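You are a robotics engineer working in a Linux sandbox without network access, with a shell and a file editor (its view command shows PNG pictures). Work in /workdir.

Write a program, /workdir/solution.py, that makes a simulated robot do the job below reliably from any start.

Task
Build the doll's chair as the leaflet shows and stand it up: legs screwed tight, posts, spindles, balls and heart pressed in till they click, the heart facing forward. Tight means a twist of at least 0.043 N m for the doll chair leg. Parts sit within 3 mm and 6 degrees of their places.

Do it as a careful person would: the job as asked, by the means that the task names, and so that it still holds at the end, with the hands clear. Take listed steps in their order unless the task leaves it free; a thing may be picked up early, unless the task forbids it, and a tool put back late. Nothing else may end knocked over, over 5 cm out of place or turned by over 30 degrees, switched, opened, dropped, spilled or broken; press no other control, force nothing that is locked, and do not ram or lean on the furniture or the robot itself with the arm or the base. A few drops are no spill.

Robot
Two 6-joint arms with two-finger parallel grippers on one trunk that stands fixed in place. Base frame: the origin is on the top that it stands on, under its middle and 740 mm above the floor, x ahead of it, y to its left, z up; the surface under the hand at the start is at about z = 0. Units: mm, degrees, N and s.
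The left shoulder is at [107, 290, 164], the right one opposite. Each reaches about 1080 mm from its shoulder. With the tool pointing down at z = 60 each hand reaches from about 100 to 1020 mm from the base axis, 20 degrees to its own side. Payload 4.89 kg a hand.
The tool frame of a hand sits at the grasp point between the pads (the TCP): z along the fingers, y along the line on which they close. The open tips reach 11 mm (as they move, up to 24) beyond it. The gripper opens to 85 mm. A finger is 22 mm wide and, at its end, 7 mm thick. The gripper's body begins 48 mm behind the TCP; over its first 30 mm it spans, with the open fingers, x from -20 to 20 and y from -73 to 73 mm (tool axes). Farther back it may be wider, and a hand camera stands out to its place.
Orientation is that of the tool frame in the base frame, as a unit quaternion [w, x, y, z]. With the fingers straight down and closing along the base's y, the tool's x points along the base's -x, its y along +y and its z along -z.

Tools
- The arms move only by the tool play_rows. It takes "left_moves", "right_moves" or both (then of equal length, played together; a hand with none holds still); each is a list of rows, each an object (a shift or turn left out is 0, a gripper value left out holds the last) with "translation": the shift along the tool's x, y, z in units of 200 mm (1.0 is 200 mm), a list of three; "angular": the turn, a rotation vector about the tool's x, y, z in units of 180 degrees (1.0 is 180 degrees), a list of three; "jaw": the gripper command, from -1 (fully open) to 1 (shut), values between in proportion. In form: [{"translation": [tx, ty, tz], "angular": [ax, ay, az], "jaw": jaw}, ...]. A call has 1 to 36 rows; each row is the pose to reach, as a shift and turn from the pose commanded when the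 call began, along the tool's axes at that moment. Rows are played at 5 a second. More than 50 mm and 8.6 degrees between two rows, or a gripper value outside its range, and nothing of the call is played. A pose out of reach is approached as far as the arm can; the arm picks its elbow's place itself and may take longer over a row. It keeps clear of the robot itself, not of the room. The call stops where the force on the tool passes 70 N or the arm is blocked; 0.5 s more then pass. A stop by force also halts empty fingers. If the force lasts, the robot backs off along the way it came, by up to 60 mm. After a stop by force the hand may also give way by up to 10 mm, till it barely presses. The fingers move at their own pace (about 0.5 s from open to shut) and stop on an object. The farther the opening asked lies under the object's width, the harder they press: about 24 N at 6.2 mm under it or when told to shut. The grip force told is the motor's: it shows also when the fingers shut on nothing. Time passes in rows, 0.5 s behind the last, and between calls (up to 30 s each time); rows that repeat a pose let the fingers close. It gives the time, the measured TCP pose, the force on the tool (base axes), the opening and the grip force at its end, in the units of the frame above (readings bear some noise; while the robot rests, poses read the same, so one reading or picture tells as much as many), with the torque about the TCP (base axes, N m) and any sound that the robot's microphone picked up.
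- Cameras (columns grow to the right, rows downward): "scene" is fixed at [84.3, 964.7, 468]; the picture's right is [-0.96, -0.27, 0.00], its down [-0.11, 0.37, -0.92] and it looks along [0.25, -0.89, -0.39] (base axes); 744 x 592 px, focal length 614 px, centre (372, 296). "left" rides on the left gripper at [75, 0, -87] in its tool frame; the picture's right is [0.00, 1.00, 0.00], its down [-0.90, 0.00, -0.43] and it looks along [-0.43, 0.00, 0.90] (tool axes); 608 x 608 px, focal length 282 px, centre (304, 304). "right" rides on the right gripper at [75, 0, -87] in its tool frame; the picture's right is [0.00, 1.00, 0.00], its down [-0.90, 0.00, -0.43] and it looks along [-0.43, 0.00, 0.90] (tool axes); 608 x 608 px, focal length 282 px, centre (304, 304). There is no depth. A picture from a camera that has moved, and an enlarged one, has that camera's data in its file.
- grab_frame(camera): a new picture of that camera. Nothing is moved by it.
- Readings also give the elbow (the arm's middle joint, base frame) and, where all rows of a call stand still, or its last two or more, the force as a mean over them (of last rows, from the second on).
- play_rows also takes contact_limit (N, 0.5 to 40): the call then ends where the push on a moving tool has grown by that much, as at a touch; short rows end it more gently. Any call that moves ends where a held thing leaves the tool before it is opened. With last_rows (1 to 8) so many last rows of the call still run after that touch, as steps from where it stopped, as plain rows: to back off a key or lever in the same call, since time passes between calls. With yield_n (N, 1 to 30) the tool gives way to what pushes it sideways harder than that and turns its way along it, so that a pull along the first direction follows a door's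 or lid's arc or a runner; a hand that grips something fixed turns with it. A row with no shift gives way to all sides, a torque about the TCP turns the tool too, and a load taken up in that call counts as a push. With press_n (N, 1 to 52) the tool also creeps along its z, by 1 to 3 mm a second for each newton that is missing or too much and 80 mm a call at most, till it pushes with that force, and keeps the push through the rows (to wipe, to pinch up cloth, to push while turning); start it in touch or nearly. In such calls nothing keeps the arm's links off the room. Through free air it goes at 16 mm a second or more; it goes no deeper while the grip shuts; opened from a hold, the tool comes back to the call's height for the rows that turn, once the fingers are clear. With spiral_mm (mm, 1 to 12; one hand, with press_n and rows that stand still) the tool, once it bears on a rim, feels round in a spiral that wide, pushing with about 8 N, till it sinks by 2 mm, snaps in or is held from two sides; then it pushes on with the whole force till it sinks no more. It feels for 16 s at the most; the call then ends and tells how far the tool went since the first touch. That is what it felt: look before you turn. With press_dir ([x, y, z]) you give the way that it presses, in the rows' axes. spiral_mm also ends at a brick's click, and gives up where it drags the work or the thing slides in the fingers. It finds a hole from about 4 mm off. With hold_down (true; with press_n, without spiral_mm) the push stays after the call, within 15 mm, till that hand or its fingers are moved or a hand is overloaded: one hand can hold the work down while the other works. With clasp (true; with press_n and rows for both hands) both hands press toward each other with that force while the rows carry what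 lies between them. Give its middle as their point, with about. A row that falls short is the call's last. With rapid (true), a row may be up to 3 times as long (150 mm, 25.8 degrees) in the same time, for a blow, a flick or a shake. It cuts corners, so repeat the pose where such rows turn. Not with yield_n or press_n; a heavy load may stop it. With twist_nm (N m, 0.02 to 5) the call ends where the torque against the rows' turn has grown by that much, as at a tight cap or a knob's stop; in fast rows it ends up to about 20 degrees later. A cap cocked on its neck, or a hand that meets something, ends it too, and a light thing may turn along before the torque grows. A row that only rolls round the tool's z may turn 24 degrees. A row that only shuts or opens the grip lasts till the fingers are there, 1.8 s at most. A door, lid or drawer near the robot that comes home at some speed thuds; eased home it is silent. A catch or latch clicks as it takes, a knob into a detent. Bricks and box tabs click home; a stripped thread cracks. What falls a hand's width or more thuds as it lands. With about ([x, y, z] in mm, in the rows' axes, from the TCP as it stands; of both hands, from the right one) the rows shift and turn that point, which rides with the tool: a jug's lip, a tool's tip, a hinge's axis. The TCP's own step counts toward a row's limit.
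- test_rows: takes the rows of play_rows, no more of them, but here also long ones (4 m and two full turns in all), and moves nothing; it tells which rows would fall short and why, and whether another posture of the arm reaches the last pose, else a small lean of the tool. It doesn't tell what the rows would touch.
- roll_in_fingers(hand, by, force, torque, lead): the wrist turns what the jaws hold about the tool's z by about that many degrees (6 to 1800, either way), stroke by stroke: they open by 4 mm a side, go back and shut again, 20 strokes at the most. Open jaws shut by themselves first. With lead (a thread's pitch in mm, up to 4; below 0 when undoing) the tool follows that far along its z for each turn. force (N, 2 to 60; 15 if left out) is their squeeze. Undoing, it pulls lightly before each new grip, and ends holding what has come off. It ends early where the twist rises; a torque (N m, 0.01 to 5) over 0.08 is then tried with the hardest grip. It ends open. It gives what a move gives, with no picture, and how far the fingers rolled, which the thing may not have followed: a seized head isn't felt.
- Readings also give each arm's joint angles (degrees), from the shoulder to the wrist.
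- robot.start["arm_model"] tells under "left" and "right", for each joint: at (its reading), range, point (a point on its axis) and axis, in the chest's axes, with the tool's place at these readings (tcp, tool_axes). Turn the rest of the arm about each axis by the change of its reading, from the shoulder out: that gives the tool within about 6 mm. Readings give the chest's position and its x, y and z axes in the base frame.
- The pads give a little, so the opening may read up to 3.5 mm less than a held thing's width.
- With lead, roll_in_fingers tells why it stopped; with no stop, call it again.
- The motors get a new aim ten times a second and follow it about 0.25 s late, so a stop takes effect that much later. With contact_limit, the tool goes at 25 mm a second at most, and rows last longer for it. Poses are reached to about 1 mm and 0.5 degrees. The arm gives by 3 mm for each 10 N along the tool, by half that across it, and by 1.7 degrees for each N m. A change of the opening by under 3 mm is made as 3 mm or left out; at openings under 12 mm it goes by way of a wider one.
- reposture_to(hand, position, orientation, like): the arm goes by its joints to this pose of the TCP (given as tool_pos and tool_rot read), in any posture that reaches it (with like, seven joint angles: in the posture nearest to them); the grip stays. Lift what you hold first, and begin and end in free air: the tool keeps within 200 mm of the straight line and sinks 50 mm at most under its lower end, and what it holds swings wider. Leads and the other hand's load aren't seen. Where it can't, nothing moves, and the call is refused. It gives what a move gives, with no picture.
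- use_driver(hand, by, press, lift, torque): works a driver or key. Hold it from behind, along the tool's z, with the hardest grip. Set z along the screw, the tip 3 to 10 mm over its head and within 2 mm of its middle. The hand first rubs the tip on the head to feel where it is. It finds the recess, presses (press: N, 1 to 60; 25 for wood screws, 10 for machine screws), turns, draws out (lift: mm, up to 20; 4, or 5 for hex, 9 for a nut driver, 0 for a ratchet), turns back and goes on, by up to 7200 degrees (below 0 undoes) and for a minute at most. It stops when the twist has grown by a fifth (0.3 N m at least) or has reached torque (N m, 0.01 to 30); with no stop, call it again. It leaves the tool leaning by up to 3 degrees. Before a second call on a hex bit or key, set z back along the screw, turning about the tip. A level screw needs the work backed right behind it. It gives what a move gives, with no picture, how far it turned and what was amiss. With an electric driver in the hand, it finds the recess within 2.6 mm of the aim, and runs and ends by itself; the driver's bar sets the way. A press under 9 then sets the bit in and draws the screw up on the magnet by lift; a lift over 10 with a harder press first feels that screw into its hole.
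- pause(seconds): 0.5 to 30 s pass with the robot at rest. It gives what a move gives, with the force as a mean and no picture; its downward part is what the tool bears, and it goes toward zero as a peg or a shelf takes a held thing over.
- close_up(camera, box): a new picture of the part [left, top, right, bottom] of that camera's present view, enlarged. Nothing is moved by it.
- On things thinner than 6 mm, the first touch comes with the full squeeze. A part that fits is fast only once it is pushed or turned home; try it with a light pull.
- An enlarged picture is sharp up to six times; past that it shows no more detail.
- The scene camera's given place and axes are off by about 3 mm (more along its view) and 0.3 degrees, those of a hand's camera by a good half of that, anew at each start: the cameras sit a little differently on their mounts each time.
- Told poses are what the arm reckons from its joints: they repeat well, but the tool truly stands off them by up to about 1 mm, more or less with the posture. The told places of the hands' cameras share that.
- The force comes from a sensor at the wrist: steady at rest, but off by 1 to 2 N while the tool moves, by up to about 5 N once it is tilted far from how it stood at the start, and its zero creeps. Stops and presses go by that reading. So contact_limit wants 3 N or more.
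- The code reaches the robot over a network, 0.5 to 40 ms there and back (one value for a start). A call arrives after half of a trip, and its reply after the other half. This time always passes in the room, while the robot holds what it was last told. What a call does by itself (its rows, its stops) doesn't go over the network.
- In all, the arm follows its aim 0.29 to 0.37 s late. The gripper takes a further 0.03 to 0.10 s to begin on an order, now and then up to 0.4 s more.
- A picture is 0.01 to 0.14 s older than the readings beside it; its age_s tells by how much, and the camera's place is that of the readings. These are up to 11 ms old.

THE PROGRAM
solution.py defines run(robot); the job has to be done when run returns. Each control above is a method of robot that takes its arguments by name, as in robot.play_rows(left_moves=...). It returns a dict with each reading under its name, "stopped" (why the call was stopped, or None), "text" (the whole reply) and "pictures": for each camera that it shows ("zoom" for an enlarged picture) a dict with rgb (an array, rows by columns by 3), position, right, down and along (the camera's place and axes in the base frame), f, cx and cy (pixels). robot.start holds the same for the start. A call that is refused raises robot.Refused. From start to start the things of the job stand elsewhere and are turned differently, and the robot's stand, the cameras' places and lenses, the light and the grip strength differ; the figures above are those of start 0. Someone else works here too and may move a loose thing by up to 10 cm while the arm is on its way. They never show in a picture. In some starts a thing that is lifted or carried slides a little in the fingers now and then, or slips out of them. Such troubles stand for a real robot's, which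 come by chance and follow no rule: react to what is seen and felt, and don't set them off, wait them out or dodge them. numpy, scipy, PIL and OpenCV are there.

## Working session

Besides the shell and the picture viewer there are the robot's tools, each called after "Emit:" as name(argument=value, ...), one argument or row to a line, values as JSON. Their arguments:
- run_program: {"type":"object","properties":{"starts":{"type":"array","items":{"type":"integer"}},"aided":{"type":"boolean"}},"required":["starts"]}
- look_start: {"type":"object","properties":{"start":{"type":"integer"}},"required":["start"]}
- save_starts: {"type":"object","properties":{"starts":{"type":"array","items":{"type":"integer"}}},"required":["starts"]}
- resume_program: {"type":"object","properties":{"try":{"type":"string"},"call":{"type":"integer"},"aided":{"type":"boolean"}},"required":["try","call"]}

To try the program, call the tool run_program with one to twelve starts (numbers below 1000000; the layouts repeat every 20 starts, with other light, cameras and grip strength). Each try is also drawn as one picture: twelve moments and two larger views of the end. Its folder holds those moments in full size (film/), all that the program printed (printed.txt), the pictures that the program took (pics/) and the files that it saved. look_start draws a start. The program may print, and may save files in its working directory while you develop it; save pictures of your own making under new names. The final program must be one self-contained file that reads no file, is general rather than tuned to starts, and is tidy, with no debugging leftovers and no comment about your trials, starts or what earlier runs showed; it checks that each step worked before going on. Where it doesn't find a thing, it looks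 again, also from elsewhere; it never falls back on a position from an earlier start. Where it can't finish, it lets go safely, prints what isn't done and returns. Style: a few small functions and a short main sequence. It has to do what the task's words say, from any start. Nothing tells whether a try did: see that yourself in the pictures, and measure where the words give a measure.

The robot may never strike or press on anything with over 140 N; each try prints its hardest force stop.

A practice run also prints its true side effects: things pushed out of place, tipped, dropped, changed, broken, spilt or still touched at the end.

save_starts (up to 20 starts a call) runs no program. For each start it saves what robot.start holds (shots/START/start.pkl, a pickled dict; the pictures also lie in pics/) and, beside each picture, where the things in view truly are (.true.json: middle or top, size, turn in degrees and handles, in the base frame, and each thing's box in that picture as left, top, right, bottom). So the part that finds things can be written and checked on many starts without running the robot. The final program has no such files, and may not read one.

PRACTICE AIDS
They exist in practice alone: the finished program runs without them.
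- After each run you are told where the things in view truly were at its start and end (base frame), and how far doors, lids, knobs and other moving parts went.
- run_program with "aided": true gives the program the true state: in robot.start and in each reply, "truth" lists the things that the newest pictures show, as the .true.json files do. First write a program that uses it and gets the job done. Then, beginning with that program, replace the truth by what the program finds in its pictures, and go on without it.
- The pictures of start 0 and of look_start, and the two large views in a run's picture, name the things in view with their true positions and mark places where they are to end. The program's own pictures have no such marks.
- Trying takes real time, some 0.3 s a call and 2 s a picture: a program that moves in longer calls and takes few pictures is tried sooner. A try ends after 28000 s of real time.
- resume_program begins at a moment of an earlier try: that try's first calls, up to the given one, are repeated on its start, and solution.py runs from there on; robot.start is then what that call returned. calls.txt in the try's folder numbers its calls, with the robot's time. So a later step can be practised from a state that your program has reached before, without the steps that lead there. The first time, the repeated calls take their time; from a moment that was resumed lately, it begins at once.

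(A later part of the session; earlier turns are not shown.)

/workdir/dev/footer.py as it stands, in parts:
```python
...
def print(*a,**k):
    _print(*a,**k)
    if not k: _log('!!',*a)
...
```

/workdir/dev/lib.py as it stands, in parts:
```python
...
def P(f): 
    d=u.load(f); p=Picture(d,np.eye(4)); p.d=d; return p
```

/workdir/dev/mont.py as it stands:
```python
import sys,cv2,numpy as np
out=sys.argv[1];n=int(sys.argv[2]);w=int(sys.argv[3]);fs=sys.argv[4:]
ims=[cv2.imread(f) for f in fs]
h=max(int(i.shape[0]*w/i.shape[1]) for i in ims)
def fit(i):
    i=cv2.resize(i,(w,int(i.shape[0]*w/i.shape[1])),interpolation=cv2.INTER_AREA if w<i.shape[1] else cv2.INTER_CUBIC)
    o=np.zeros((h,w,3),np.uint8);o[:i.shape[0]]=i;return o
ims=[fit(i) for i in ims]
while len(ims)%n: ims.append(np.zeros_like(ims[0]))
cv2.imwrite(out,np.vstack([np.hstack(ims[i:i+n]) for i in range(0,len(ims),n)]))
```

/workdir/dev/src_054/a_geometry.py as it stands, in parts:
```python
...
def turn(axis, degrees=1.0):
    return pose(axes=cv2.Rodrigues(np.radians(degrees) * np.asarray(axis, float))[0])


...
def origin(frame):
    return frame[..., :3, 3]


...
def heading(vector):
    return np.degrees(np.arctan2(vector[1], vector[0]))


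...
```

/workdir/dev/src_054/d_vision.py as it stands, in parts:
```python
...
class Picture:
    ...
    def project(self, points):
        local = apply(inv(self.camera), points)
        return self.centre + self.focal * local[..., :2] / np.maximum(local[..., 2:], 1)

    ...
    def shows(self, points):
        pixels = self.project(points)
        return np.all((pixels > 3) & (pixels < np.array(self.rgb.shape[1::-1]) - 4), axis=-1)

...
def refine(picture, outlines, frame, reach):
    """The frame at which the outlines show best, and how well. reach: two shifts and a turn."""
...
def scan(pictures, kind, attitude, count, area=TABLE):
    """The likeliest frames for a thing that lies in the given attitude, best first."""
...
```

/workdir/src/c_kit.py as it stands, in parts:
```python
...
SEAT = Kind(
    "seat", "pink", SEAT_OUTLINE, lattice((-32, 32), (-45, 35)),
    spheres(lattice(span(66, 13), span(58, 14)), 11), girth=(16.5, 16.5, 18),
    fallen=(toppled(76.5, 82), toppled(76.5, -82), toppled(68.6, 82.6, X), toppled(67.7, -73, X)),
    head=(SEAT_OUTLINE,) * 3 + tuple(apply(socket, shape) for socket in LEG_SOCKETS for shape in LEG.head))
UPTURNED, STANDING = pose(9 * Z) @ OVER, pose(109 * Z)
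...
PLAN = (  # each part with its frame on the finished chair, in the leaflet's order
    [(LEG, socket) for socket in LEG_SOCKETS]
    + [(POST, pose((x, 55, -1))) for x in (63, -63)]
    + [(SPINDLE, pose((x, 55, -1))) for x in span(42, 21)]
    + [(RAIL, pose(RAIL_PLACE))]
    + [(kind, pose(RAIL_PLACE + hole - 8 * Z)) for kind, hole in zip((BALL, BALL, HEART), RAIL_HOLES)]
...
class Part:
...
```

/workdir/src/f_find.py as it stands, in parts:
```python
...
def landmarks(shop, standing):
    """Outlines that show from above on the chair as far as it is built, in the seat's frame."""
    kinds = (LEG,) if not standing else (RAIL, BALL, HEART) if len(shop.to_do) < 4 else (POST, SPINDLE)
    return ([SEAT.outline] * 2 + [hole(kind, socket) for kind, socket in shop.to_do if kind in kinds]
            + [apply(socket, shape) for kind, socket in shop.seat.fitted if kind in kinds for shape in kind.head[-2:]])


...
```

Emit:
run_program(
  starts=[516,518,514,500,501,502],
  aided=true,
)

```text
start 516: the program ran to its end; ended at 1202 s after 620 calls; force stops 0; side effects: none; picture: runs/055_start516/film.png
truly, at the start (base frame, mm): doll chair seat middle [381.0, 20.0, 9.0], turned 76.0 degrees; chair top rail middle [437.0, -127.0, 14.0], turned -177.0 degrees; doll chair leg middle [240.0, 291.0, 65.0], turned -70.0 degrees; doll chair leg middle [261.0, 235.0, 65.0], turned -70.0 degrees; doll chair leg middle [297.0, 312.0, 65.0], turned -70.0 degrees; doll chair leg middle [317.0, 255.0, 65.0], turned -70.0 degrees; chair back post middle [229.0, -80.0, 81.0], turned 85.0 degrees; chair back post middle [221.0, -170.0, 81.0], turned 85.0 degrees; chair spindle middle [225.0, -125.0, 79.0], turned 85.0 degrees; chair spindle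 middle [181.0, -54.0, 79.0], turned 85.0 degrees; chair spindle middle [177.0, -99.0, 79.0], turned 85.0 degrees; chair spindle middle [173.0, -143.0, 79.0], turned 85.0 degrees; chair spindle middle [169.0, -188.0, 79.0], turned 85.0 degrees; chair ball finial middle [503.0, 129.0, 13.0], turned -130.0 degrees; chair ball finial middle [533.0, 310.0, 13.0], turned -79.0 degrees; wooden heart middle [323.0, 143.0, 19.0], turned 104.0 degrees
truly, at the end (base frame, mm): doll chair seat middle [347.0, 14.0, 109.0], turned 82.0 degrees; chair top rail middle [292.0, 22.0, 252.0], turned -98.0 degrees; doll chair leg middle [386.0, -47.0, 55.0], turned -114.0 degrees; doll chair leg middle [309.0, -36.0, 55.0], turned -84.0 degrees; chair back post middle [283.0, -40.0, 179.0], turned 83.0 degrees; chair back post middle [301.0, 84.0, 179.0], turned 83.0 degrees; chair spindle middle [295.0, 43.0, 177.0], turned 98.0 degrees; chair spindle middle [298.0, 64.0, 177.0], turned 83.0 degrees; chair spindle middle [292.0, 22.0, 177.0], turned 67.0 degrees; chair spindle middle [289.0, 1.0, 177.0], turned 97.0 degrees; chair spindle middle [286.0, -19.0, 177.0], turned 97.0 degrees; chair ball finial middle [301.0, 84.0, 271.0], turned -169.0 degrees; chair ball finial middle [283.0, -41.0, 271.0], turned -132.0 degrees; wooden heart middle [292.0, 22.0, 277.0], turned 82.0 degrees
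The chair is built.

start 518: the program ran to its end; ended at 1237 s after 625 calls; force stops 0; side effects: none; picture: runs/055_start518/film.png
truly, at the start (base frame, mm): doll chair seat middle [352.0, 82.0, 9.0], turned 87.0 degrees; chair top rail middle [183.0, 50.0, 14.0], turned 79.0 degrees; doll chair leg middle [169.0, 319.0, 65.0], turned -86.0 degrees; doll chair leg middle [173.0, 259.0, 65.0], turned -86.0 degrees; doll chair leg middle [229.0, 323.0, 65.0], turned -86.0 degrees; doll chair leg middle [233.0, 263.0, 65.0], turned -86.0 degrees; chair back post middle [266.0, -145.0, 81.0], turned 65.0 degrees; chair back post middle [227.0, -227.0, 81.0], turned 65.0 degrees; chair spindle middle [246.0, -186.0, 79.0], turned 65.0 degrees; chair spindle middle [230.0, -104.0, 79.0], turned 65.0 degrees; chair spindle middle [211.0, -145.0, 79.0], turned 65.0 degrees; chair spindle middle [192.0, -185.0, 79.0], turned 65.0 degrees; chair spindle middle [173.0, -226.0, 79.0], turned 65.0 degrees; chair ball finial middle [498.0, 174.0, 13.0], turned -97.0 degrees; chair ball finial middle [480.0, -21.0, 13.0], turned -60.0 degrees; wooden heart middle [288.0, 206.0, 19.0], turned 62.0 degrees
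truly, at the end (base frame, mm): doll chair seat middle [372.0, 63.0, 109.0], turned 91.0 degrees; chair top rail middle [317.0, 62.0, 252.0], turned 90.0 degrees; doll chair leg middle [421.0, 9.0, 55.0], turned -76.0 degrees; doll chair leg middle [342.0, 118.0, 55.0], turned -75.0 degrees; doll chair leg middle [343.0, 8.0, 55.0], turned -60.0 degrees; chair back post middle [318.0, 0.0, 179.0], turned 90.0 degrees; chair back post middle [317.0, 126.0, 179.0], turned 91.0 degrees; chair spindle middle [317.0, 84.0, 177.0], turned 90.0 degrees; chair spindle middle [317.0, 105.0, 177.0], turned 75.0 degrees; chair spindle middle [318.0, 42.0, 177.0], turned 75.0 degrees; chair spindle middle [317.0, 63.0, 177.0], turned 106.0 degrees; chair spindle middle [318.0, 21.0, 177.0], turned 90.0 degrees; chair ball finial middle [317.0, -1.0, 271.0], turned -97.0 degrees; chair ball finial middle [317.0, 125.0, 271.0], turned 45.0 degrees; wooden heart middle [317.0, 62.0, 277.0], turned 91.0 degrees
The chair is built.

start 514: the program ran to its end; ended at 1198 s after 625 calls; force stops 0; side effects: none; picture: runs/055_start514/film.png
truly, at the start (base frame, mm): doll chair seat middle [374.0, 21.0, 9.0], turned 92.0 degrees; chair top rail middle [491.0, -32.0, 14.0], turned -83.0 degrees; doll chair leg middle [285.0, 271.0, 65.0], turned -60.0 degrees; doll chair leg middle [315.0, 219.0, 65.0], turned -60.0 degrees; doll chair leg middle [337.0, 301.0, 65.0], turned -60.0 degrees; doll chair leg middle [367.0, 249.0, 65.0], turned -60.0 degrees; chair back post middle [400.0, -195.0, 81.0], turned 122.0 degrees; chair back post middle [448.0, -271.0, 81.0], turned 122.0 degrees; chair spindle middle [424.0, -233.0, 79.0], turned 122.0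 degrees; chair spindle middle [345.0, -203.0, 79.0], turned 122.0 degrees; chair spindle middle [369.0, -241.0, 79.0], turned 122.0 degrees; chair spindle middle [393.0, -279.0, 79.0], turned 122.0 degrees; chair spindle middle [417.0, -317.0, 79.0], turned 122.0 degrees; chair ball finial middle [476.0, 136.0, 13.0], turned 48.0 degrees; wooden heart middle [431.0, 364.0, 19.0], turned 68.0 degrees; craft stick bundle middle [665.0, 298.0, 57.0], turned 90.0 degrees
truly, at the end (base frame, mm): doll chair seat middle [348.0, -9.0, 109.0], turned 71.0 degrees; chair top rail middle [297.0, 9.0, 252.0], turned -109.0 degrees; doll chair leg middle [302.0, -51.0, 55.0], turned -95.0 degrees; doll chair leg middle [338.0, 53.0, 55.0], turned -139.0 degrees; doll chair leg middle [376.0, -76.0, 55.0], turned -95.0 degrees; chair back post middle [276.0, -50.0, 179.0], turned 72.0 degrees; chair back post middle [317.0, 69.0, 179.0], turned -108.0 degrees; chair spindle middle [283.0, -30.0, 177.0], turned 162.0 degrees; chair spindle middle [290.0, -10.0, 177.0], turned 102.0 degrees; chair spindle middle [297.0, 10.0, 177.0], turned 102.0 degrees; chair spindle middle [310.0, 49.0, 177.0], turned 162.0 degrees; chair spindle middle [303.0, 29.0, 177.0], turned -138.0 degrees; chair ball finial middle [276.0, -51.0, 271.0], turned 71.0 degrees; chair ball finial middle [317.0, 68.0, 271.0], turned 15.0 degrees; wooden heart middle [297.0, 9.0, 277.0], turned 72.0 degrees
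The chair is built.

start 500: the program ran to its end; ended at 1615 s after 781 calls; force stops 0; side effects: none; picture: runs/055_start500/film.png
truly, at the start (base frame, mm): doll chair seat middle [283.0, 86.0, 9.0], turned 98.0 degrees; chair top rail middle [395.0, 41.0, 14.0], turned -82.0 degrees; doll chair leg middle [211.0, 329.0, 65.0], turned -96.0 degrees; doll chair leg middle [205.0, 269.0, 65.0], turned -96.0 degrees; doll chair leg middle [271.0, 323.0, 65.0], turned -96.0 degrees; doll chair leg middle [264.0, 263.0, 65.0], turned -96.0 degrees; chair back post middle [327.0, -76.0, 81.0], turned 92.0 degrees; chair back post middle [330.0, -166.0, 81.0], turned 92.0 degrees; chair spindle middle [329.0, -121.0, 79.0], turned 92.0 degrees; chair spindle middle [276.0, -55.0, 79.0], turned 92.0 degrees; chair spindle middle [278.0, -100.0, 79.0], turned 92.0 degrees; chair spindle middle [280.0, -145.0, 79.0], turned 92.0 degrees; chair spindle middle [281.0, -190.0, 79.0], turned 92.0 degrees; chair ball finial middle [358.0, 330.0, 13.0], turned 128.0 degrees; chair ball finial middle [141.0, 147.0, 13.0], turned -81.0 degrees; wooden heart middle [327.0, 470.0, 19.0], turned -178.0 degrees
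truly, at the end (base frame, mm): doll chair seat middle [273.0, 112.0, 109.0], turned 61.0 degrees; chair top rail middle [225.0, 139.0, 252.0], turned -119.0 degrees; doll chair leg middle [289.0, 41.0, 55.0], turned -59.0 degrees; doll chair leg middle [220.0, 78.0, 55.0], turned -74.0 degrees; chair back post middle [194.0, 83.0, 179.0], turned 62.0 degrees; chair back post middle [255.0, 194.0, 179.0], turned -117.0 degrees; chair spindle middle [225.0, 139.0, 177.0], turned 137.0 degrees; chair spindle middle [245.0, 175.0, 177.0], turned 107.0 degrees; chair spindle middle [235.0, 157.0, 177.0], turned 92.0 degrees; chair spindle middle [215.0, 120.0, 177.0], turned 92.0 degrees; chair spindle middle [205.0, 102.0, 177.0], turned 92.0 degrees; chair ball finial middle [255.0, 195.0, 271.0], turned 10.0 degrees; chair ball finial middle [194.0, 84.0, 271.0], turned -18.0 degrees; wooden heart middle [225.0, 139.0, 277.0], turned 62.0 degrees
Trouble: there is no room to stand the chair.
Trouble: the seat is not where it was.
Trouble: the heart did not meet the chair.
The chair is built.

start 501: the program ran to its end; ended at 1202 s after 628 calls; force stops 0; side effects: none; picture: runs/055_start501/film.png
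truly, at the start (base frame, mm): doll chair seat middle [341.0, 111.0, 9.0], turned 96.0 degrees; chair top rail middle [434.0, -68.0, 14.0], turned -80.0 degrees; doll chair leg middle [209.0, 304.0, 65.0], turned -78.0 degrees; doll chair leg middle [221.0, 245.0, 65.0], turned -78.0 degrees; doll chair leg middle [267.0, 316.0, 65.0], turned -78.0 degrees; doll chair leg middle [280.0, 258.0, 65.0], turned -78.0 degrees; chair back post middle [353.0, -70.0, 81.0], turned 55.0 degrees; chair back post middle [301.0, -144.0, 81.0], turned 55.0 degrees; chair spindle middle [327.0, -107.0, 79.0], turned 55.0 degrees; chair spindle middle [325.0, -23.0, 79.0], turned 55.0 degrees; chair spindle middle [299.0, -60.0, 79.0], turned 55.0 degrees; chair spindle middle [273.0, -97.0, 79.0], turned 55.0 degrees; chair spindle middle [248.0, -134.0, 79.0], turned 55.0 degrees; chair ball finial middle [359.0, 321.0, 13.0], turned 176.0 degrees; chair ball finial middle [453.0, 140.0, 13.0], turned 35.0 degrees; wooden heart middle [200.0, 96.0, 19.0], turned -75.0 degrees
truly, at the end (base frame, mm): doll chair seat middle [171.0, -61.0, 109.0], turned 51.0 degrees; chair top rail middle [127.0, -27.0, 252.0], turned -129.0 degrees; doll chair leg middle [173.0, -134.0, 55.0], turned -114.0 degrees; doll chair leg middle [113.0, -85.0, 55.0], turned -85.0 degrees; chair back post middle [167.0, 22.0, 179.0], turned 52.0 degrees; chair back post middle [88.0, -76.0, 179.0], turned 51.0 degrees; chair ball finial middle [87.0, -76.0, 271.0], turned 45.0 degrees; chair ball finial middle [167.0, 22.0, 271.0], turned 27.0 degrees; wooden heart middle [127.0, -27.0, 278.0], turned -129.0 degrees
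The chair is built.

start 502: the program ran to its end; ended at 1313 s after 660 calls; force stops 0; side effects: none; picture: runs/055_start502/film.png
truly, at the start (base frame, mm): doll chair seat middle [346.0, 37.0, 9.0], turned 98.0 degrees; chair top rail middle [468.0, 26.0, 14.0], turned -83.0 degrees; doll chair leg middle [172.0, 265.0, 65.0], turned -95.0 degrees; doll chair leg middle [167.0, 206.0, 65.0], turned -95.0 degrees; doll chair leg middle [232.0, 261.0, 65.0], turned -95.0 degrees; doll chair leg middle [227.0, 201.0, 65.0], turned -95.0 degrees; chair back post middle [388.0, -207.0, 81.0], turned 76.0 degrees; chair back post middle [366.0, -294.0, 81.0], turned 76.0 degrees; chair spindle middle [377.0, -251.0, 79.0], turned 76.0 degrees; chair spindle middle [346.0, -173.0, 79.0], turned 76.0 degrees; chair spindle middle [334.0, -217.0, 79.0], turned 76.0 degrees; chair spindle middle [323.0, -254.0, 79.0], turned 76.0 degrees; chair spindle middle [312.0, -304.0, 79.0], turned 76.0 degrees; chair ball finial middle [545.0, 292.0, 13.0], turned -70.0 degrees; chair ball finial middle [328.0, 321.0, 13.0], turned 97.0 degrees; wooden heart middle [401.0, -114.0, 19.0], turned -30.0 degrees
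truly, at the end (base frame, mm): doll chair seat middle [322.0, 40.0, 109.0], turned 80.0 degrees; chair top rail middle [268.0, 49.0, 252.0], turned -100.0 degrees; doll chair leg middle [360.0, -22.0, 55.0], turned -84.0 degrees; chair back post middle [257.0, -12.0, 179.0], turned 80.0 degrees; chair back post middle [278.0, 112.0, 179.0], turned 96.0 degrees; chair spindle middle [268.0, 50.0, 177.0], turned 125.0 degrees; chair spindle middle [271.0, 70.0, 177.0], turned 109.0 degrees; chair spindle middle [264.0, 29.0, 177.0], turned 65.0 degrees; chair spindle middle [275.0, 91.0, 177.0], turned 65.0 degrees; chair spindle middle [260.0, 8.0, 177.0], turned 125.0 degrees; chair ball finial middle [278.0, 111.0, 271.0], turned -21.0 degrees; chair ball finial middle [257.0, -13.0, 271.0], turned 58.0 degrees; wooden heart middle [268.0, 49.0, 277.0], turned -101.0 degrees
Trouble: the spindle is not where it was.
The chair is built.
```

```bash
cd /workdir && grep -h 'DONE 15' runs/055*/log.txt; grep -n 'survey\|!!\|stand \|heard' runs/055_start500/log.txt | grep -v snap | cut -c1-330; grep -A40 'DONE 14' runs/055_start500/log.txt | cut -c1-200; grep -B3 -A3 '!!' runs/055_start502/log.txt | cut -c1-250
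```

```text
[774|1607] DONE 15 real 2182s rss 622
[621|1193] DONE 15 real 1771s rss 363
[653|1305] DONE 15 real 1976s rss 459
[618|1190] DONE 15 real 1886s rss 365
[613|1194] DONE 15 real 1855s rss 361
[618|1228] DONE 15 real 1894s rss 362
1:[28|33] survey 131s 491 seat [283  83]; leg  [238 295]; leg [264 262]; leg [205 268]; leg [271 321]; leg [211 328]; spin [ 304 -121]; spin [ 280 -144]; spin [ 281 -189]; post [ 331 -165]; spin [278 -99]; spin [ 329 -120]; post [328 -75]; spin [277 -54]; knob [404 319]
54:[322|659] survey 212s 509 seat [290  64]; leg  [233 296]; spin [ 302 -121]; spin [ 278 -144]; spin [ 279 -189]; post [ 328 -165]; spin [ 327 -120]; spin [276 -99]; post [326 -75]; spin [275 -54]; knob [404 321]; top  [395  41]; ball [358 330]; ball [141 146]; hear [327 470]
55:[322|659] !! Trouble: there is no room to stand the chair.
66:[365|758] survey 188s 425 seat [283  84]; leg  [237 296]; spin [ 302 -123]; spin [ 279 -191]; spin [ 278 -146]; post [ 328 -167]; spin [ 327 -122]; spin [ 276 -101]; post [326 -77]; spin [275 -56]; knob [404 321]; top  [395  40]; ball [358 329]; ball [141 147]; hear [359 470]
67:[365|758] stand 41s [270. 115. 109.] 60 -1.0
164:[645|1324] !! Trouble: the seat is not where it was.
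167:[678|1396] survey 58s 418 seat [272 112]; leg  [236 297]; spin [ 304 -123]; knob [404 321]; hear [336 469]
172:[690|1424] !! Trouble: the heart did not meet the chair.
175:[749|1563] survey 130s 617 seat [274 112]; leg  [236 297]; spin [ 304 -121]; knob [404 321]; hear [331 468]
190:[780|1610] !! The chair is built.
[630|1286] DONE 14 real 1907s rss 499
[630|1286] grip 0s left heart [359.1 470.3   2. ] lean 72
[633|1296]  sight approach l heart  s=0.45 d=[ 2.9 -0.9  5.9] r=[-2. -0.  1.] at [352.6 471.2   2. ] err=[ 8.5  0.6 -8.7] dyaw=0.2 tilt=0
[636|1304] hold left [359.1 470.3   2. ] [-0.9  0.   0.4] grip [-19.6   0.   36.4] [ 1.   0.  -0.3]
[640|1313]  load heart d [-0.  0.  0.] err=[  2.6   3.2 -12.1] dyaw=0.0 tilt=64
[645|1324]  sight line_up l seat NONE s=0.12 d=[-1.  -6.5  0. ] r=[0. 0. 0.] at [278.4 109.4 109. ] err=[ 5.4 -2.6  0. ] dyaw=0.5 tilt=0
[645|1324] !! Trouble: the seat is not where it was.
[677|1396]  sight confirm l heart  s=0.66 d=[ 0.1 -0.7 -0. ] r=[0.  0.  2.7] at [336.1 469.3  -0. ] err=[ 0.1 -0.7 -0. ] dyaw=-0.3 tilt=0
[678|1396]  sight confirm l heart  s=0.66 d=[-0. -0.  0.] r=[ 0.   0.  -0.1] at [336.1 469.3   0. ] err=[ 0.1 -0.7  0. ] dyaw=-0.4 tilt=0
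[678|1396] survey 58s 418 seat [272 112]; leg  [236 297]; spin [ 304 -123]; knob [404 321]; hear [336 469]
[678|1396] grip 0s left heart [336.1 469.3   0. ] lean 0
[680|1401]  sight approach l heart  s=0.69 d=[0.2 0.4 0. ] r=[0.  0.  0.1] at [336.3 469.6   0. ] err=[ 0.3 -0.4  0. ] dyaw=-0.3 tilt=0
[687|1415]  sight chair l seat  s=0.21 d=[-0.7  0.4  0. ] r=[ 0.  0. -0.] at [272.8 112.  109. ] err=[-0.2  0.   0. ] dyaw=0.4 tilt=0
[688|1415]  load heart d [-0.2 -0.   0. ] err=[0.1 0.2 0.2] dyaw=0.1 tilt=1
[690|1424] !! Trouble: the heart did not meet the chair.
[748|1563]  sight confirm l heart  s=0.64 d=[-0.9  0.3 -0. ] r=[ 0.   0.  -6.3] at [331.1 468.2  -0. ] err=[ 0.1  0.2 -0. ] dyaw=0.1 tilt=0
[749|1563]  sight confirm l heart  s=0.63 d=[ 0.2 -0.   0. ] r=[ 0.  0. -0.] at [331.3 468.1   0. ] err=[0.3 0.1 0. ] dyaw=0.1 tilt=0
[749|1563] survey 130s 617 seat [274 112]; leg  [236 297]; spin [ 304 -121]; knob [404 321]; hear [331 468]
[749|1563] grip 0s left heart [331.3 468.1   0. ] lean 12
[751|1569]  sight approach l heart  s=0.68 d=[0.1 0.2 0. ] r=[0.  0.  0.5] at [331.4 468.4   0. ] err=[0.4 0.4 0. ] dyaw=0.5 tilt=0
[758|1583]  sight chair l seat  s=0.35 d=[0.3 1.3 0. ] r=[0.  0.  0.4] at [272.9 112.5 109. ] err=[-0.1  0.5  0. ] dyaw=0.2 tilt=0
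[759|1583]  load heart d [0.3 0.  0. ] err=[ 0.3  0.2 -0.5] dyaw=-0.7 tilt=1
[764|1593]  sight line_up l seat  s=0.64 d=[ 0.2 -0.1  0. ] r=[0. 0. 0.] at [273.1 112.7 109. ] err=[0.1 0.7 0. ] dyaw=0.2 tilt=0
[765|1593]  load heart d [ 0.  -0.3  0. ] err=[ 0.5  0.2 -0.5] dyaw=-0.2 tilt=1
[769|1600]  in after 4 calls, off [ 0.6 -0.   1.3]
[771|1602]     ['press', 'press_home'] ['heard: snap']
[774|1607] DONE 15 real 2182s rss 622
[776|1610]  sight chair l seat  s=0.48 d=[-0.4  0.2 -0. ] r=[0.  0.  0.1] at [272.7 112.5 109. ] err=[-0.3  0.5  0. ] dyaw=0.3 tilt=0
[777|1610]  sight check_chair l top rail  s=0.63 d=[-2.7 -0.   0. ] r=[0. 0. 0.] at [223.2 136.5 238. ] err=[-1.8 -2.5  0. ] dyaw=0.3 tilt=0
[778|1610]  sight check_chair l ball  s=0.69 d=[0.5 0.  0. ] r=[0. 0. 0.] at [194.5  84.1 258. ] err=[0.5 0.1 0. ] dyaw=0.0 tilt=0
[779|1610]  sight check_chair l ball  s=0.77 d=[-0.1 -0.   0. ] r=[0. 0. 0.] at [254.8 194.1 258. ] err=[-0.2 -0.9  0. ] dyaw=0.0 tilt=0
[780|1610]  sight check_chair l heart  s=0.47 d=[0.2 0.  0. ] r=[0. 0. 0.] at [224.6 139.  258. ] err=[-0.4  0.   0. ] dyaw=-0.7 tilt=0
[780|1610] !! The chair is built.
[415|844] DONE 7 real 1327s rss 364
[415|844] grip 1s right spindle [ 323.5 -263.4   10.1] lean 0
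[417|848]  sight approach r spindle NONE s=0.10 d=[-6.8  7.2 -0.8] r=[ 0. -0. -0.] at [ 333.4 -263.6   10.1] err=[ 4.9  5.7 -0.7] dyaw=0.0 tilt=0
[417|848] !! Trouble: the spindle is not where it was.
[444|910]  sight confirm l top rail  s=0.69 d=[ 6.7  0.8 -0. ] r=[0.  0.  0.3] at [468.4  26.6  -0. ] err=[ 0.4  0.6 -0. ] dyaw=0.0 tilt=0
[444|910]  underside 0.12
[446|916]  sight confirm l ball  s=0.61 d=[ 0.8 -3.7  0. ] r=[0. 0. 0.] at [544.8 292.3   0. ] err=[-0.2  0.3  0. ] dyaw=0.0 tilt=0
--
[657|1307]  sight check_chair r ball  s=0.78 d=[ 0. -0.  0.] r=[0. 0. 0.] at [257.1 -13.6 258. ] err=[ 0.1 -0.6  0. ] dyaw=0.0 tilt=0
[658|1307]  sight check_chair r ball  s=0.68 d=[-0.6 -0.1  0. ] r=[0. 0. 0.] at [278.7 110.  258. ] err=[ 0.7 -1.   0. ] dyaw=0.0 tilt=0
[659|1307]  sight check_chair r heart  s=0.49 d=[-0.2 -0.1  0. ] r=[0. 0. 0.] at [267.9  48.3 258. ] err=[-0.1 -0.7  0. ] dyaw=1.2 tilt=0
[659|1307] !! The chair is built.
```

```bash
cd /workdir && for r in runs/055*; do echo $r; grep 'in after' $r/log.txt | awk '{printf "%s ", $4}'; echo; done; grep ' load' runs/055*/log.txt | sed -E 's/ +/ /g' | awk '{print}' | grep -v 'err=\[ *-\?[01]\.[0-9]* *-\?[01]\.[0-9]* ' | cut -c1-170 | head -20
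```

```text
runs/055_start500
6 4 4 4 4 4 4 4 4 5 4 4 4 4 4 
runs/055_start501
7 4 4 4 5 4 4 4 5 4 5 5 4 4 4 
runs/055_start502
4 4 4 4 4 4 4 4 6 4 4 4 4 4 4 
runs/055_start514
5 4 4 4 4 5 4 4 4 5 4 4 4 7 4 
runs/055_start516
4 4 4 4 5 4 5 4 4 6 4 4 4 4 4 
runs/055_start518
4 6 4 5 6 4 4 4 4 4 4 4 5 4 4 
runs/055_start500/log.txt:[640|1313] load heart d [-0. 0. 0.] err=[ 2.6 3.2 -12.1] dyaw=0.0 tilt=64
runs/055_start518/log.txt:[435|894] load spindle d [ 0.2 -0.3 0. ] err=[-2. 1. -0.5] dyaw=0.0 tilt=1
```

```bash
cd /workdir && sed -n 44,67p runs/055_start500/log.txt | cut -c1-200; grep -E '^\[(63[3-9]|64[0-9]|65[0-2]|68[5-9]|69[0-5])\|' runs/055_start500/moves.txt | cut -c1-330; cat dev/lib.py | head -40
```

```text
[246|503]  in after 4 calls, off [ 0.5 -0.5  4.1]
[286|579] DONE 4 real 757s rss 341
[313|639]  sight confirm l top rail  s=0.67 d=[ 4.8 -0.1  0. ] r=[ 0.  0. -1.] at [395.4  40.7   0. ] err=[ 0.4 -0.3  0. ] dyaw=-0.3 tilt=0
[313|639]  underside 0.09
[315|646]  sight confirm l ball  s=0.59 d=[1.8 1.5 0. ] r=[0. 0. 0.] at [357.8 329.5   0. ] err=[-0.2 -0.5  0. ] dyaw=0.0 tilt=0
[316|646]  sight confirm l ball  s=0.63 d=[0. 0. 0.] r=[0. 0. 0.] at [357.8 329.5   0. ] err=[-0.2 -0.5  0. ] dyaw=0.0 tilt=0
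[318|652]  sight confirm l ball  s=0.63 d=[1.  0.5 0. ] r=[0. 0. 0.] at [141.  146.5   0. ] err=[-0.  -0.5  0. ] dyaw=0.0 tilt=0
[319|652]  sight confirm l ball  s=0.63 d=[0. 0. 0.] r=[0. 0. 0.] at [141.  146.4   0. ] err=[ 0.  -0.6  0. ] dyaw=0.0 tilt=0
[321|659]  sight confirm l heart  s=0.69 d=[-1.  -0.2 -0. ] r=[ 0.  0. -7.] at [327.  469.6  -0. ] err=[ 0.  -0.4 -0. ] dyaw=0.3 tilt=0
[322|659]  sight confirm l heart  s=0.71 d=[ 0.1 -0.   0. ] r=[0.  0.  0.2] at [327.2 469.6   0. ] err=[ 0.2 -0.4  0. ] dyaw=0.5 tilt=0
[322|659] survey 212s 509 seat [290  64]; leg  [233 296]; spin [ 302 -121]; spin [ 278 -144]; spin [ 279 -189]; post [ 328 -165]; spin [ 327 -120]; spin [276 -99]; post [326 -75]; spin [275 -54]; knob
[322|659] !! Trouble: there is no room to stand the chair.
[350|727]  sight confirm l top rail  s=0.67 d=[4.5 0.  0. ] r=[ 0.  0. -1.] at [395.3  40.5   0. ] err=[ 0.3 -0.5  0. ] dyaw=-0.3 tilt=0
[350|727]  underside 0.09
[352|734]  sight confirm l ball  s=0.62 d=[1.8 1.6 0. ] r=[0. 0. 0.] at [357.8 329.6   0. ] err=[-0.2 -0.4  0. ] dyaw=0.0 tilt=0
[353|734]  sight confirm l ball  s=0.55 d=[-0.1 -0.1  0. ] r=[0. 0. 0.] at [357.7 329.5   0. ] err=[-0.3 -0.5  0. ] dyaw=0.0 tilt=0
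[355|739]  sight confirm l ball  s=0.69 d=[0.9 0.6 0. ] r=[0. 0. 0.] at [140.9 146.6   0. ] err=[-0.1 -0.4  0. ] dyaw=0.0 tilt=0
[356|739]  sight confirm l ball  s=0.62 d=[ 0.1 -0.   0. ] r=[0. 0. 0.] at [141.  146.6   0. ] err=[-0.  -0.4  0. ] dyaw=0.0 tilt=0
[358|746]  sight confirm l heart  s=0.67 d=[-0.8 -0.2  0. ] r=[ 0.   0.  -6.7] at [327.3 469.7   0. ] err=[ 0.3 -0.3  0. ] dyaw=0.7 tilt=0
[359|746]  sight confirm l heart  s=0.69 d=[-0.1 -0.6 -0.2] r=[-0.9 -0.   0.5] at [359.1 470.8   2. ] err=[15.   0.4 -8.7] dyaw=-1.0 tilt=0
[365|758]  stance 0.53 4 64 err=[15.   0.3 -8.7] dyaw=-2.0 tilt=0
[365|758]  lying heart [359.1 470.3   2. ] [-0.9, 0.0, 0.44] err=[15.   0.3 -8.7] dyaw=-2.0 tilt=0
[365|758] survey 188s 425 seat [283  84]; leg  [237 296]; spin [ 302 -123]; spin [ 279 -191]; spin [ 278 -146]; post [ 328 -167]; spin [ 327 -122]; spin [ 276 -101]; post [326 -77]; spin [275 -56]; kn
[365|758] stand 41s [270. 115. 109.] 60 -1.0
[634|1299.8] l take<pick {'contact_limit': 6} p=[328.0, 469.5, 49.9] q6=147.2 F=[0.1, 0.9, -0.2] T=[-0.08, 0.02, 0.04] w=22.1 g=0.0  
[635|1302.7] l touch<take {'contact_limit': 3} p=[328.2, 469.4, 27.8] q6=147.2 F=[-0.5, 0.6, -0.3] T=[-0.07, -0.08, 0.03] w=22.1 g=0.0  
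[636|1303.8] l grasp<take  p=[328.2, 469.5, 27.7] q6=147.6 F=[-0.5, 1.0, -0.1] T=[-0.12, -0.07, 0.04] w=12.0 g=22.8  
[637|1305.3] l lift<pick  p=[328.1, 469.4, 52.9] q6=147.6 F=[-0.1, -0.3, -0.7] T=[0.06, -0.02, -0.03] w=12.0 g=23.0  held err=[ 8.4  0.5 -9.5] dyaw=-0.8 tilt=1
[638|1306.4] l lift<pick  p=[335.0, 470.8, 60.6] q6=146.1 F=[-0.4, 0.4, -0.7] T=[-0.03, -0.06, -0.01] w=12.0 g=23.3  held err=[ 8.3  0.6 -9.8] dyaw=-0.2 tilt=1
[639|1313.0] l travel<carry  p=[232.2, 147.6, 364.2] q6=159.0 F=[0.8, 0.8, 0.6] T=[-0.09, 0.04, 0.03] w=12.0 g=23.0  held err=[  2.6   3.2 -12.1] dyaw=0.0 tilt=64
[641|1314.2] l feel_length<line_up  p=[227.6, 146.3, 341.0] q6=159.4 F=[0.8, 0.7, 0.5] T=[-0.07, 0.05, 0.04] w=12.0 g=23.5  held err=[  3.    3.9 -12.3] dyaw=0.0 tilt=64
[642|1321.1] l touch<feel_length {'contact_limit': 3} p=[227.8, 146.1, 284.0] q6=159.4 F=[0.8, 0.7, 1.8] T=[-0.08, 0.07, 0.06] w=12.0 g=22.6 stopped in row 29 (left hand): the force on the tool changed by as much as was asked; the commanded pose now lies on the row's line, as far along as the tool got held err=[  3.2   3.7 -12.2
[643|1322.0] l feel_length<line_up  p=[227.7, 146.2, 289.1] q6=159.4 F=[0.9, 0.5, 0.3] T=[-0.05, 0.06, 0.05] w=12.0 g=22.8  held err=[3.2 3.8 3.1] dyaw=0.0 tilt=64
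[644|1323.7] l ease<line_up {'contact_limit': 6} p=[227.6, 146.2, 293.6] q6=159.4 F=[0.5, 0.3, 0.3] T=[-0.05, 0.03, 0.02] w=12.0 g=23.4  held err=[3.1 3.8 3.6] dyaw=0.0 tilt=64
[646|1330.6] l travel<put_back  p=[337.4, 470.0, 69.0] q6=148.6 F=[-0.1, 0.3, 0.1] T=[-0.02, -0.05, 0.03] w=12.0 g=22.4  held err=[-5.   0.4 -2.6] dyaw=0.4 tilt=1
[647|1335.8] l touch<put_back {'contact_limit': 3} p=[337.4, 470.2, 27.4] q6=148.5 F=[-0.1, 0.7, 0.3] T=[-0.05, -0.08, 0.04] w=12.0 g=22.9 stopped in row 23 (left hand): the force on the tool changed by as much as was asked; the commanded pose now lies on the row's line, as far along as the tool got held err=[-5.   0.6 -2.2] dya
[648|1336.8] l release<let_go  p=[337.3, 470.2, 27.3] q6=148.5 F=[-0.3, 0.8, 0.0] T=[-0.09, -0.06, 0.05] w=28.3 g=0.2  
[649|1338.1] l let_go<put_back  p=[345.4, 470.8, 82.4] q6=149.4 F=[-0.5, 0.3, -0.5] T=[-0.05, -0.08, 0.0] w=28.3 g=0.0  
[650|1344.2] l travel<fold  p=[-8.3, 256.9, 491.3] q6=147.9 F=[0.0, 0.7, 0.4] T=[-0.08, 0.01, 0.01] w=28.3 g=0.0  
[651|1347.8] r travel<look_round  p=[279.7, -157.6, 430.3] q6=26.5 F=[-0.9, 0.1, -0.8] T=[-0.03, -0.09, 0.01] w=17.6 g=0.0  
[685|1409.2] l lift<pick  p=[335.8, 469.4, 65.4] q6=-35.4 F=[0.1, 0.7, -0.3] T=[-0.09, 0.0, -0.01] w=7.9 g=23.1  held err=[ 0.2  0.5 -0.2] dyaw=-0.3 tilt=0
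[686|1414.8] l travel<carry  p=[316.2, 69.5, 371.8] q6=-81.6 F=[0.2, 1.0, 0.3] T=[-0.12, -0.01, 0.02] w=7.9 g=22.5  held err=[ 0.  -0.   0.2] dyaw=0.1 tilt=1
[689|1417.0] l feel_length<line_up  p=[311.7, 68.1, 348.5] q6=-81.1 F=[0.4, 1.1, 0.3] T=[-0.14, 0.05, 0.01] w=7.9 g=22.9  held err=[ 0.6 -0.2 -0.1] dyaw=0.1 tilt=1
[690|1423.5] l touch<feel_length {'contact_limit': 3} p=[311.6, 67.7, 290.2] q6=-81.1 F=[0.0, 0.7, 0.0] T=[-0.1, -0.02, 0.0] w=7.9 g=22.6  held err=[ 0.5  0.4 -0.4] dyaw=0.1 tilt=1
[691|1429.4] l travel<put_back  p=[331.0, 468.5, 88.3] q6=-35.3 F=[-0.1, 0.6, -0.1] T=[-0.09, -0.02, 0.03] w=7.9 g=22.7  held err=[-0.1  0.6 -0.3] dyaw=0.3 tilt=1
[692|1435.2] l touch<put_back {'contact_limit': 3} p=[331.5, 469.0, 40.8] q6=-35.2 F=[0.1, 1.0, 0.9] T=[-0.13, -0.02, 0.02] w=7.9 g=22.3 stopped in row 26 (left hand): the force on the tool changed by as much as was asked; the commanded pose now lies on the row's line, as far along as the tool got held err=[0.4 0.1 0.2] dyaw=0.3
[693|1436.2] l release<let_go  p=[331.5, 469.0, 40.7] q6=-35.2 F=[-0.1, 1.2, 0.4] T=[-0.17, -0.04, 0.02] w=24.0 g=0.1  
[694|1437.5] l let_go<put_back  p=[331.6, 468.8, 95.7] q6=-35.2 F=[0.8, 0.9, -0.5] T=[-0.14, 0.08, -0.01] w=24.0 g=0.1  
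[695|1443.0] l travel<fold  p=[-8.5, 256.9, 492.2] q6=3.3 F=[0.5, 0.5, -0.2] T=[-0.04, 0.06, -0.02] w=24.0 g=0.1  
import glob,sys,pickle,time
sys.path.insert(0,'/workdir/dev')
import u
exec(''.join(open(f).read() for f in sorted(glob.glob('/workdir/src/*.py'))))
np.set_printoptions(precision=2,suppress=True,linewidth=200)
def P(f): 
    d=u.load(f); p=Picture(d,np.eye(4)); p.d=d; return p
```

```bash
cd /workdir/runs/055_start500 && ls z0{29,30,31,65,66,67}*.png | tr '\n' ' '; ls o03[01]*.jpg o067*.jpg; cat > /workdir/dev/t50.py <<'EOF'
from lib import *
import types
def shop_for(n):
    s=types.SimpleNamespace(seat=Part(SEAT,UPTURNED,PLAN[:n]),to_do=PLAN[n:],parts=[]); return s
d='/workdir/runs/055_start500/'
for lo,hi,n in ((287,312,4),(650,676,14)):
    fs=[f for f in sorted(glob.glob(d+'z*.png')) if lo<=int(f[-8:-4])<=hi]
    print([f[-8:-4] for f in fs])
    fs=fs[:4]+fs[8:12]
    ps=[P(f[:-4]) for f in fs]
    shop=shop_for(n)
    for attitude in [UPTURNED] * (n <= 4) + [STANDING] * (n >= 4):
      for f0 in scan(ps,SEAT,attitude,1):
        print('scan',origin(f0),heading(f0[:,0]))
        for yaw in (0,90,180,270):
            frame=f0@turn(Z,yaw)
            out=[]
            best=min(ps, key=lambda p: norm(p.project(origin(frame)) - p.rgb.shape[0] / 2))
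            for i,p in enumerate(ps):
                if p.shows(origin(frame)):
                    f,s=refine(p,landmarks(shop,frame[2,2]>0.7),frame,(15,15,6))
                    out.append(f"{i}{'*'*(p is best)}:{s:.2f} {origin(f)[:2].round()}")
            print(' ',round(heading(frame[:,0])),*out)
EOF
cd /workdir/dev; sed -n 1,30p u.py; python3 t50.py
```

```text
z0291.png z0292.png z0294.png z0295.png z0297.png z0298.png z0301.png z0302.png z0304.png z0305.png z0307.png z0308.png z0310.png z0311.png z0313.png z0315.png z0316.png z0318.png z0319.png z0652.png z0653.png z0655.png z0656.png z0658.png z0659.png z0661.png z0662.png z0665.png z0666.png z0668.png z0669.png z0671.png z0672.png z0674.png z0675.png z0677.png z0678.png o0311.jpg
o0313.jpg
o0315.jpg
o0316.jpg
o0318.jpg
o0319.jpg
o0675.jpg
o0677.jpg
o0678.jpg
import pickle,cv2,numpy as np,json
def load(f):
    import os
    if os.path.exists(f+'.pkl'): p=pickle.load(open(f+'.pkl','rb'))
    else: p={k:(np.array(v) if isinstance(v,list) else v) for k,v in json.load(open(f+'.json')).items()}
    p['rgb']=cv2.imread(f+'.png')[:,:,::-1].copy(); return p
def ray(p,u,v): return p['along']+p['right']*(u-p['cx'])/p['f']+p['down']*(v-p['cy'])/p['f']
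def hit(p,u,v,z):
    d=ray(p,u,v); return p['position']+d*(z-p['position'][2])/d[2]
def proj(p,P):
    d=np.array(P,float)-p['position']; z=d@p['along']
    return np.stack([p['cx']+p['f']*(d@p['right'])/z,p['cy']+p['f']*(d@p['down'])/z],-1)
def plane(p,o,a,b,ra,rb,res):
    A=np.arange(ra[0],ra[1],res);Bb=np.arange(rb[0],rb[1],res)
    P=np.array(o,float)+A[None,:,None]*np.array(a,float)+Bb[:,None,None]*np.array(b,float)
    uv=(proj(p,P)-0.5).astype(np.float32)
    return cv2.remap(p['rgb'],uv[...,0],uv[...,1],cv2.INTER_LINEAR)
def grid(im,ra,rb,res,step=10,sg=1):
    im=im.copy()
    for a in range(int(np.ceil(ra[0]/step))*step,int(ra[1]),step):
        x=int((a-ra[0])/res); cv2.line(im,(x,0),(x,8),(0,255,0)); cv2.putText(im,str(a),(x,20),0,0.35,(0,255,0))
        for b in range(int(np.ceil(rb[0]/step))*step,int(rb[1]),step): cv2.circle(im,(x,int((b-rb[0])/res)),1,(0,255,255),-1)
    for b in range(int(np.ceil(rb[0]/step))*step,int(rb[1]),step):
        y=int((b-rb[0])/res); cv2.line(im,(0,y),(8,y),(0,255,0)); cv2.putText(im,str(sg*b),(10,y+4),0,0.35,(0,255,0))
    return im
def darks(p,c,z,half=110,res=0.1,lo=15,hi=150):
    im=plane(p,[c[0],c[1],z],[1,0,0],[0,1,0],(-half,half),(-half,half),res).astype(np.float32)
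    b=cv2.GaussianBlur(im[...,2],(0,0),1); bg=cv2.resize(cv2.medianBlur(cv2.resize(b,None,fx=.1,fy=.1,interpolation=cv2.INTER_AREA).astype(np.uint8),19),b.shape[::-1])
    n,l,st,cen=cv2.connectedComponentsWithStats((b<0.68*bg).astype(np.uint8))
    return [(np.array([c[0]-half+x*res,c[1]-half+y*res,z]),2*np.sqrt(s[4]/np.pi)*res) for (x,y),s in zip(cen,st) if lo<s[4]*res*res<hi and abs(s[2]-s[3])<0.15*s[2] and s[4]>0.7*s[2]*s[3]]
['0288', '0289', '0291', '0292', '0294', '0295', '0297', '0298', '0301', '0302', '0304', '0305', '0307', '0308', '0310', '0311']
scan [284.94  84.75   9.  ] 98.68421052631578
  99 1*:0.45 [285.  82.] 3:0.50 [286.  83.] 4:0.43 [283.  86.] 6:0.42 [285.  86.]
  9 1*:0.19 [293.  76.] 3:0.20 [293.  91.] 4:0.17 [293.  98.] 6:0.22 [294.  96.]
  -81 1*:0.36 [267.  80.] 3:0.43 [268.  81.] 4:0.20 [270.  88.] 6:0.36 [267.  83.]
  -171 1*:0.23 [288.  80.] 3:0.24 [294.  77.] 4:0.16 [284.  86.] 6:0.18 [288.  85.]
scan [291.31  48.95 109.  ] 7.894736842105263
  8 1*:0.15 [297.  39.] 3:0.16 [301.  61.] 4:0.12 [296.  60.] 6:0.07 [288.  62.]
  98 1*:0.13 [301.  49.] 3:0.18 [302.  68.] 4:0.14 [306.  55.] 6:0.08 [292.  64.]
  -172 1*:0.17 [291.  45.] 3:0.13 [292.  48.] 4:0.13 [291.  59.] 6:0.13 [295.  63.]
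  -82 1*:0.19 [279.  45.] 3:0.16 [296.  50.] 4:0.13 [309.  50.] 6:0.12 [283.  64.]
['0652', '0653', '0655', '0656', '0658', '0659', '0661', '0662', '0665', '0666', '0668', '0669', '0671', '0672', '0674', '0675']
scan [271.54 110.26 109.  ] 63.1578947368421
  63 1:0.17 [274. 111.] 3*:0.13 [275. 111.] 4:0.35 [272. 113.] 6:0.11 [273. 114.]
  153 1:0.16 [263. 109.] 3*:0.15 [268. 123.] 4:0.16 [260. 111.] 6:0.12 [262. 111.]
  -117 1:0.15 [274. 111.] 3*:0.17 [271. 113.] 4:0.18 [271. 113.] 6:0.12 [280. 108.]
  -27 1:0.13 [266. 115.] 3*:0.15 [263. 108.] 4:0.19 [285. 117.] 6:0.13 [260. 126.]
```

```bash
cd /workdir/runs/055_start500 && python3 /workdir/dev/mont.py /workdir/dev/m.jpg 3 450 o0311.jpg z0289.png z0301.png o0675.jpg z0656.png z0665.png
```

```text
(no output)
```

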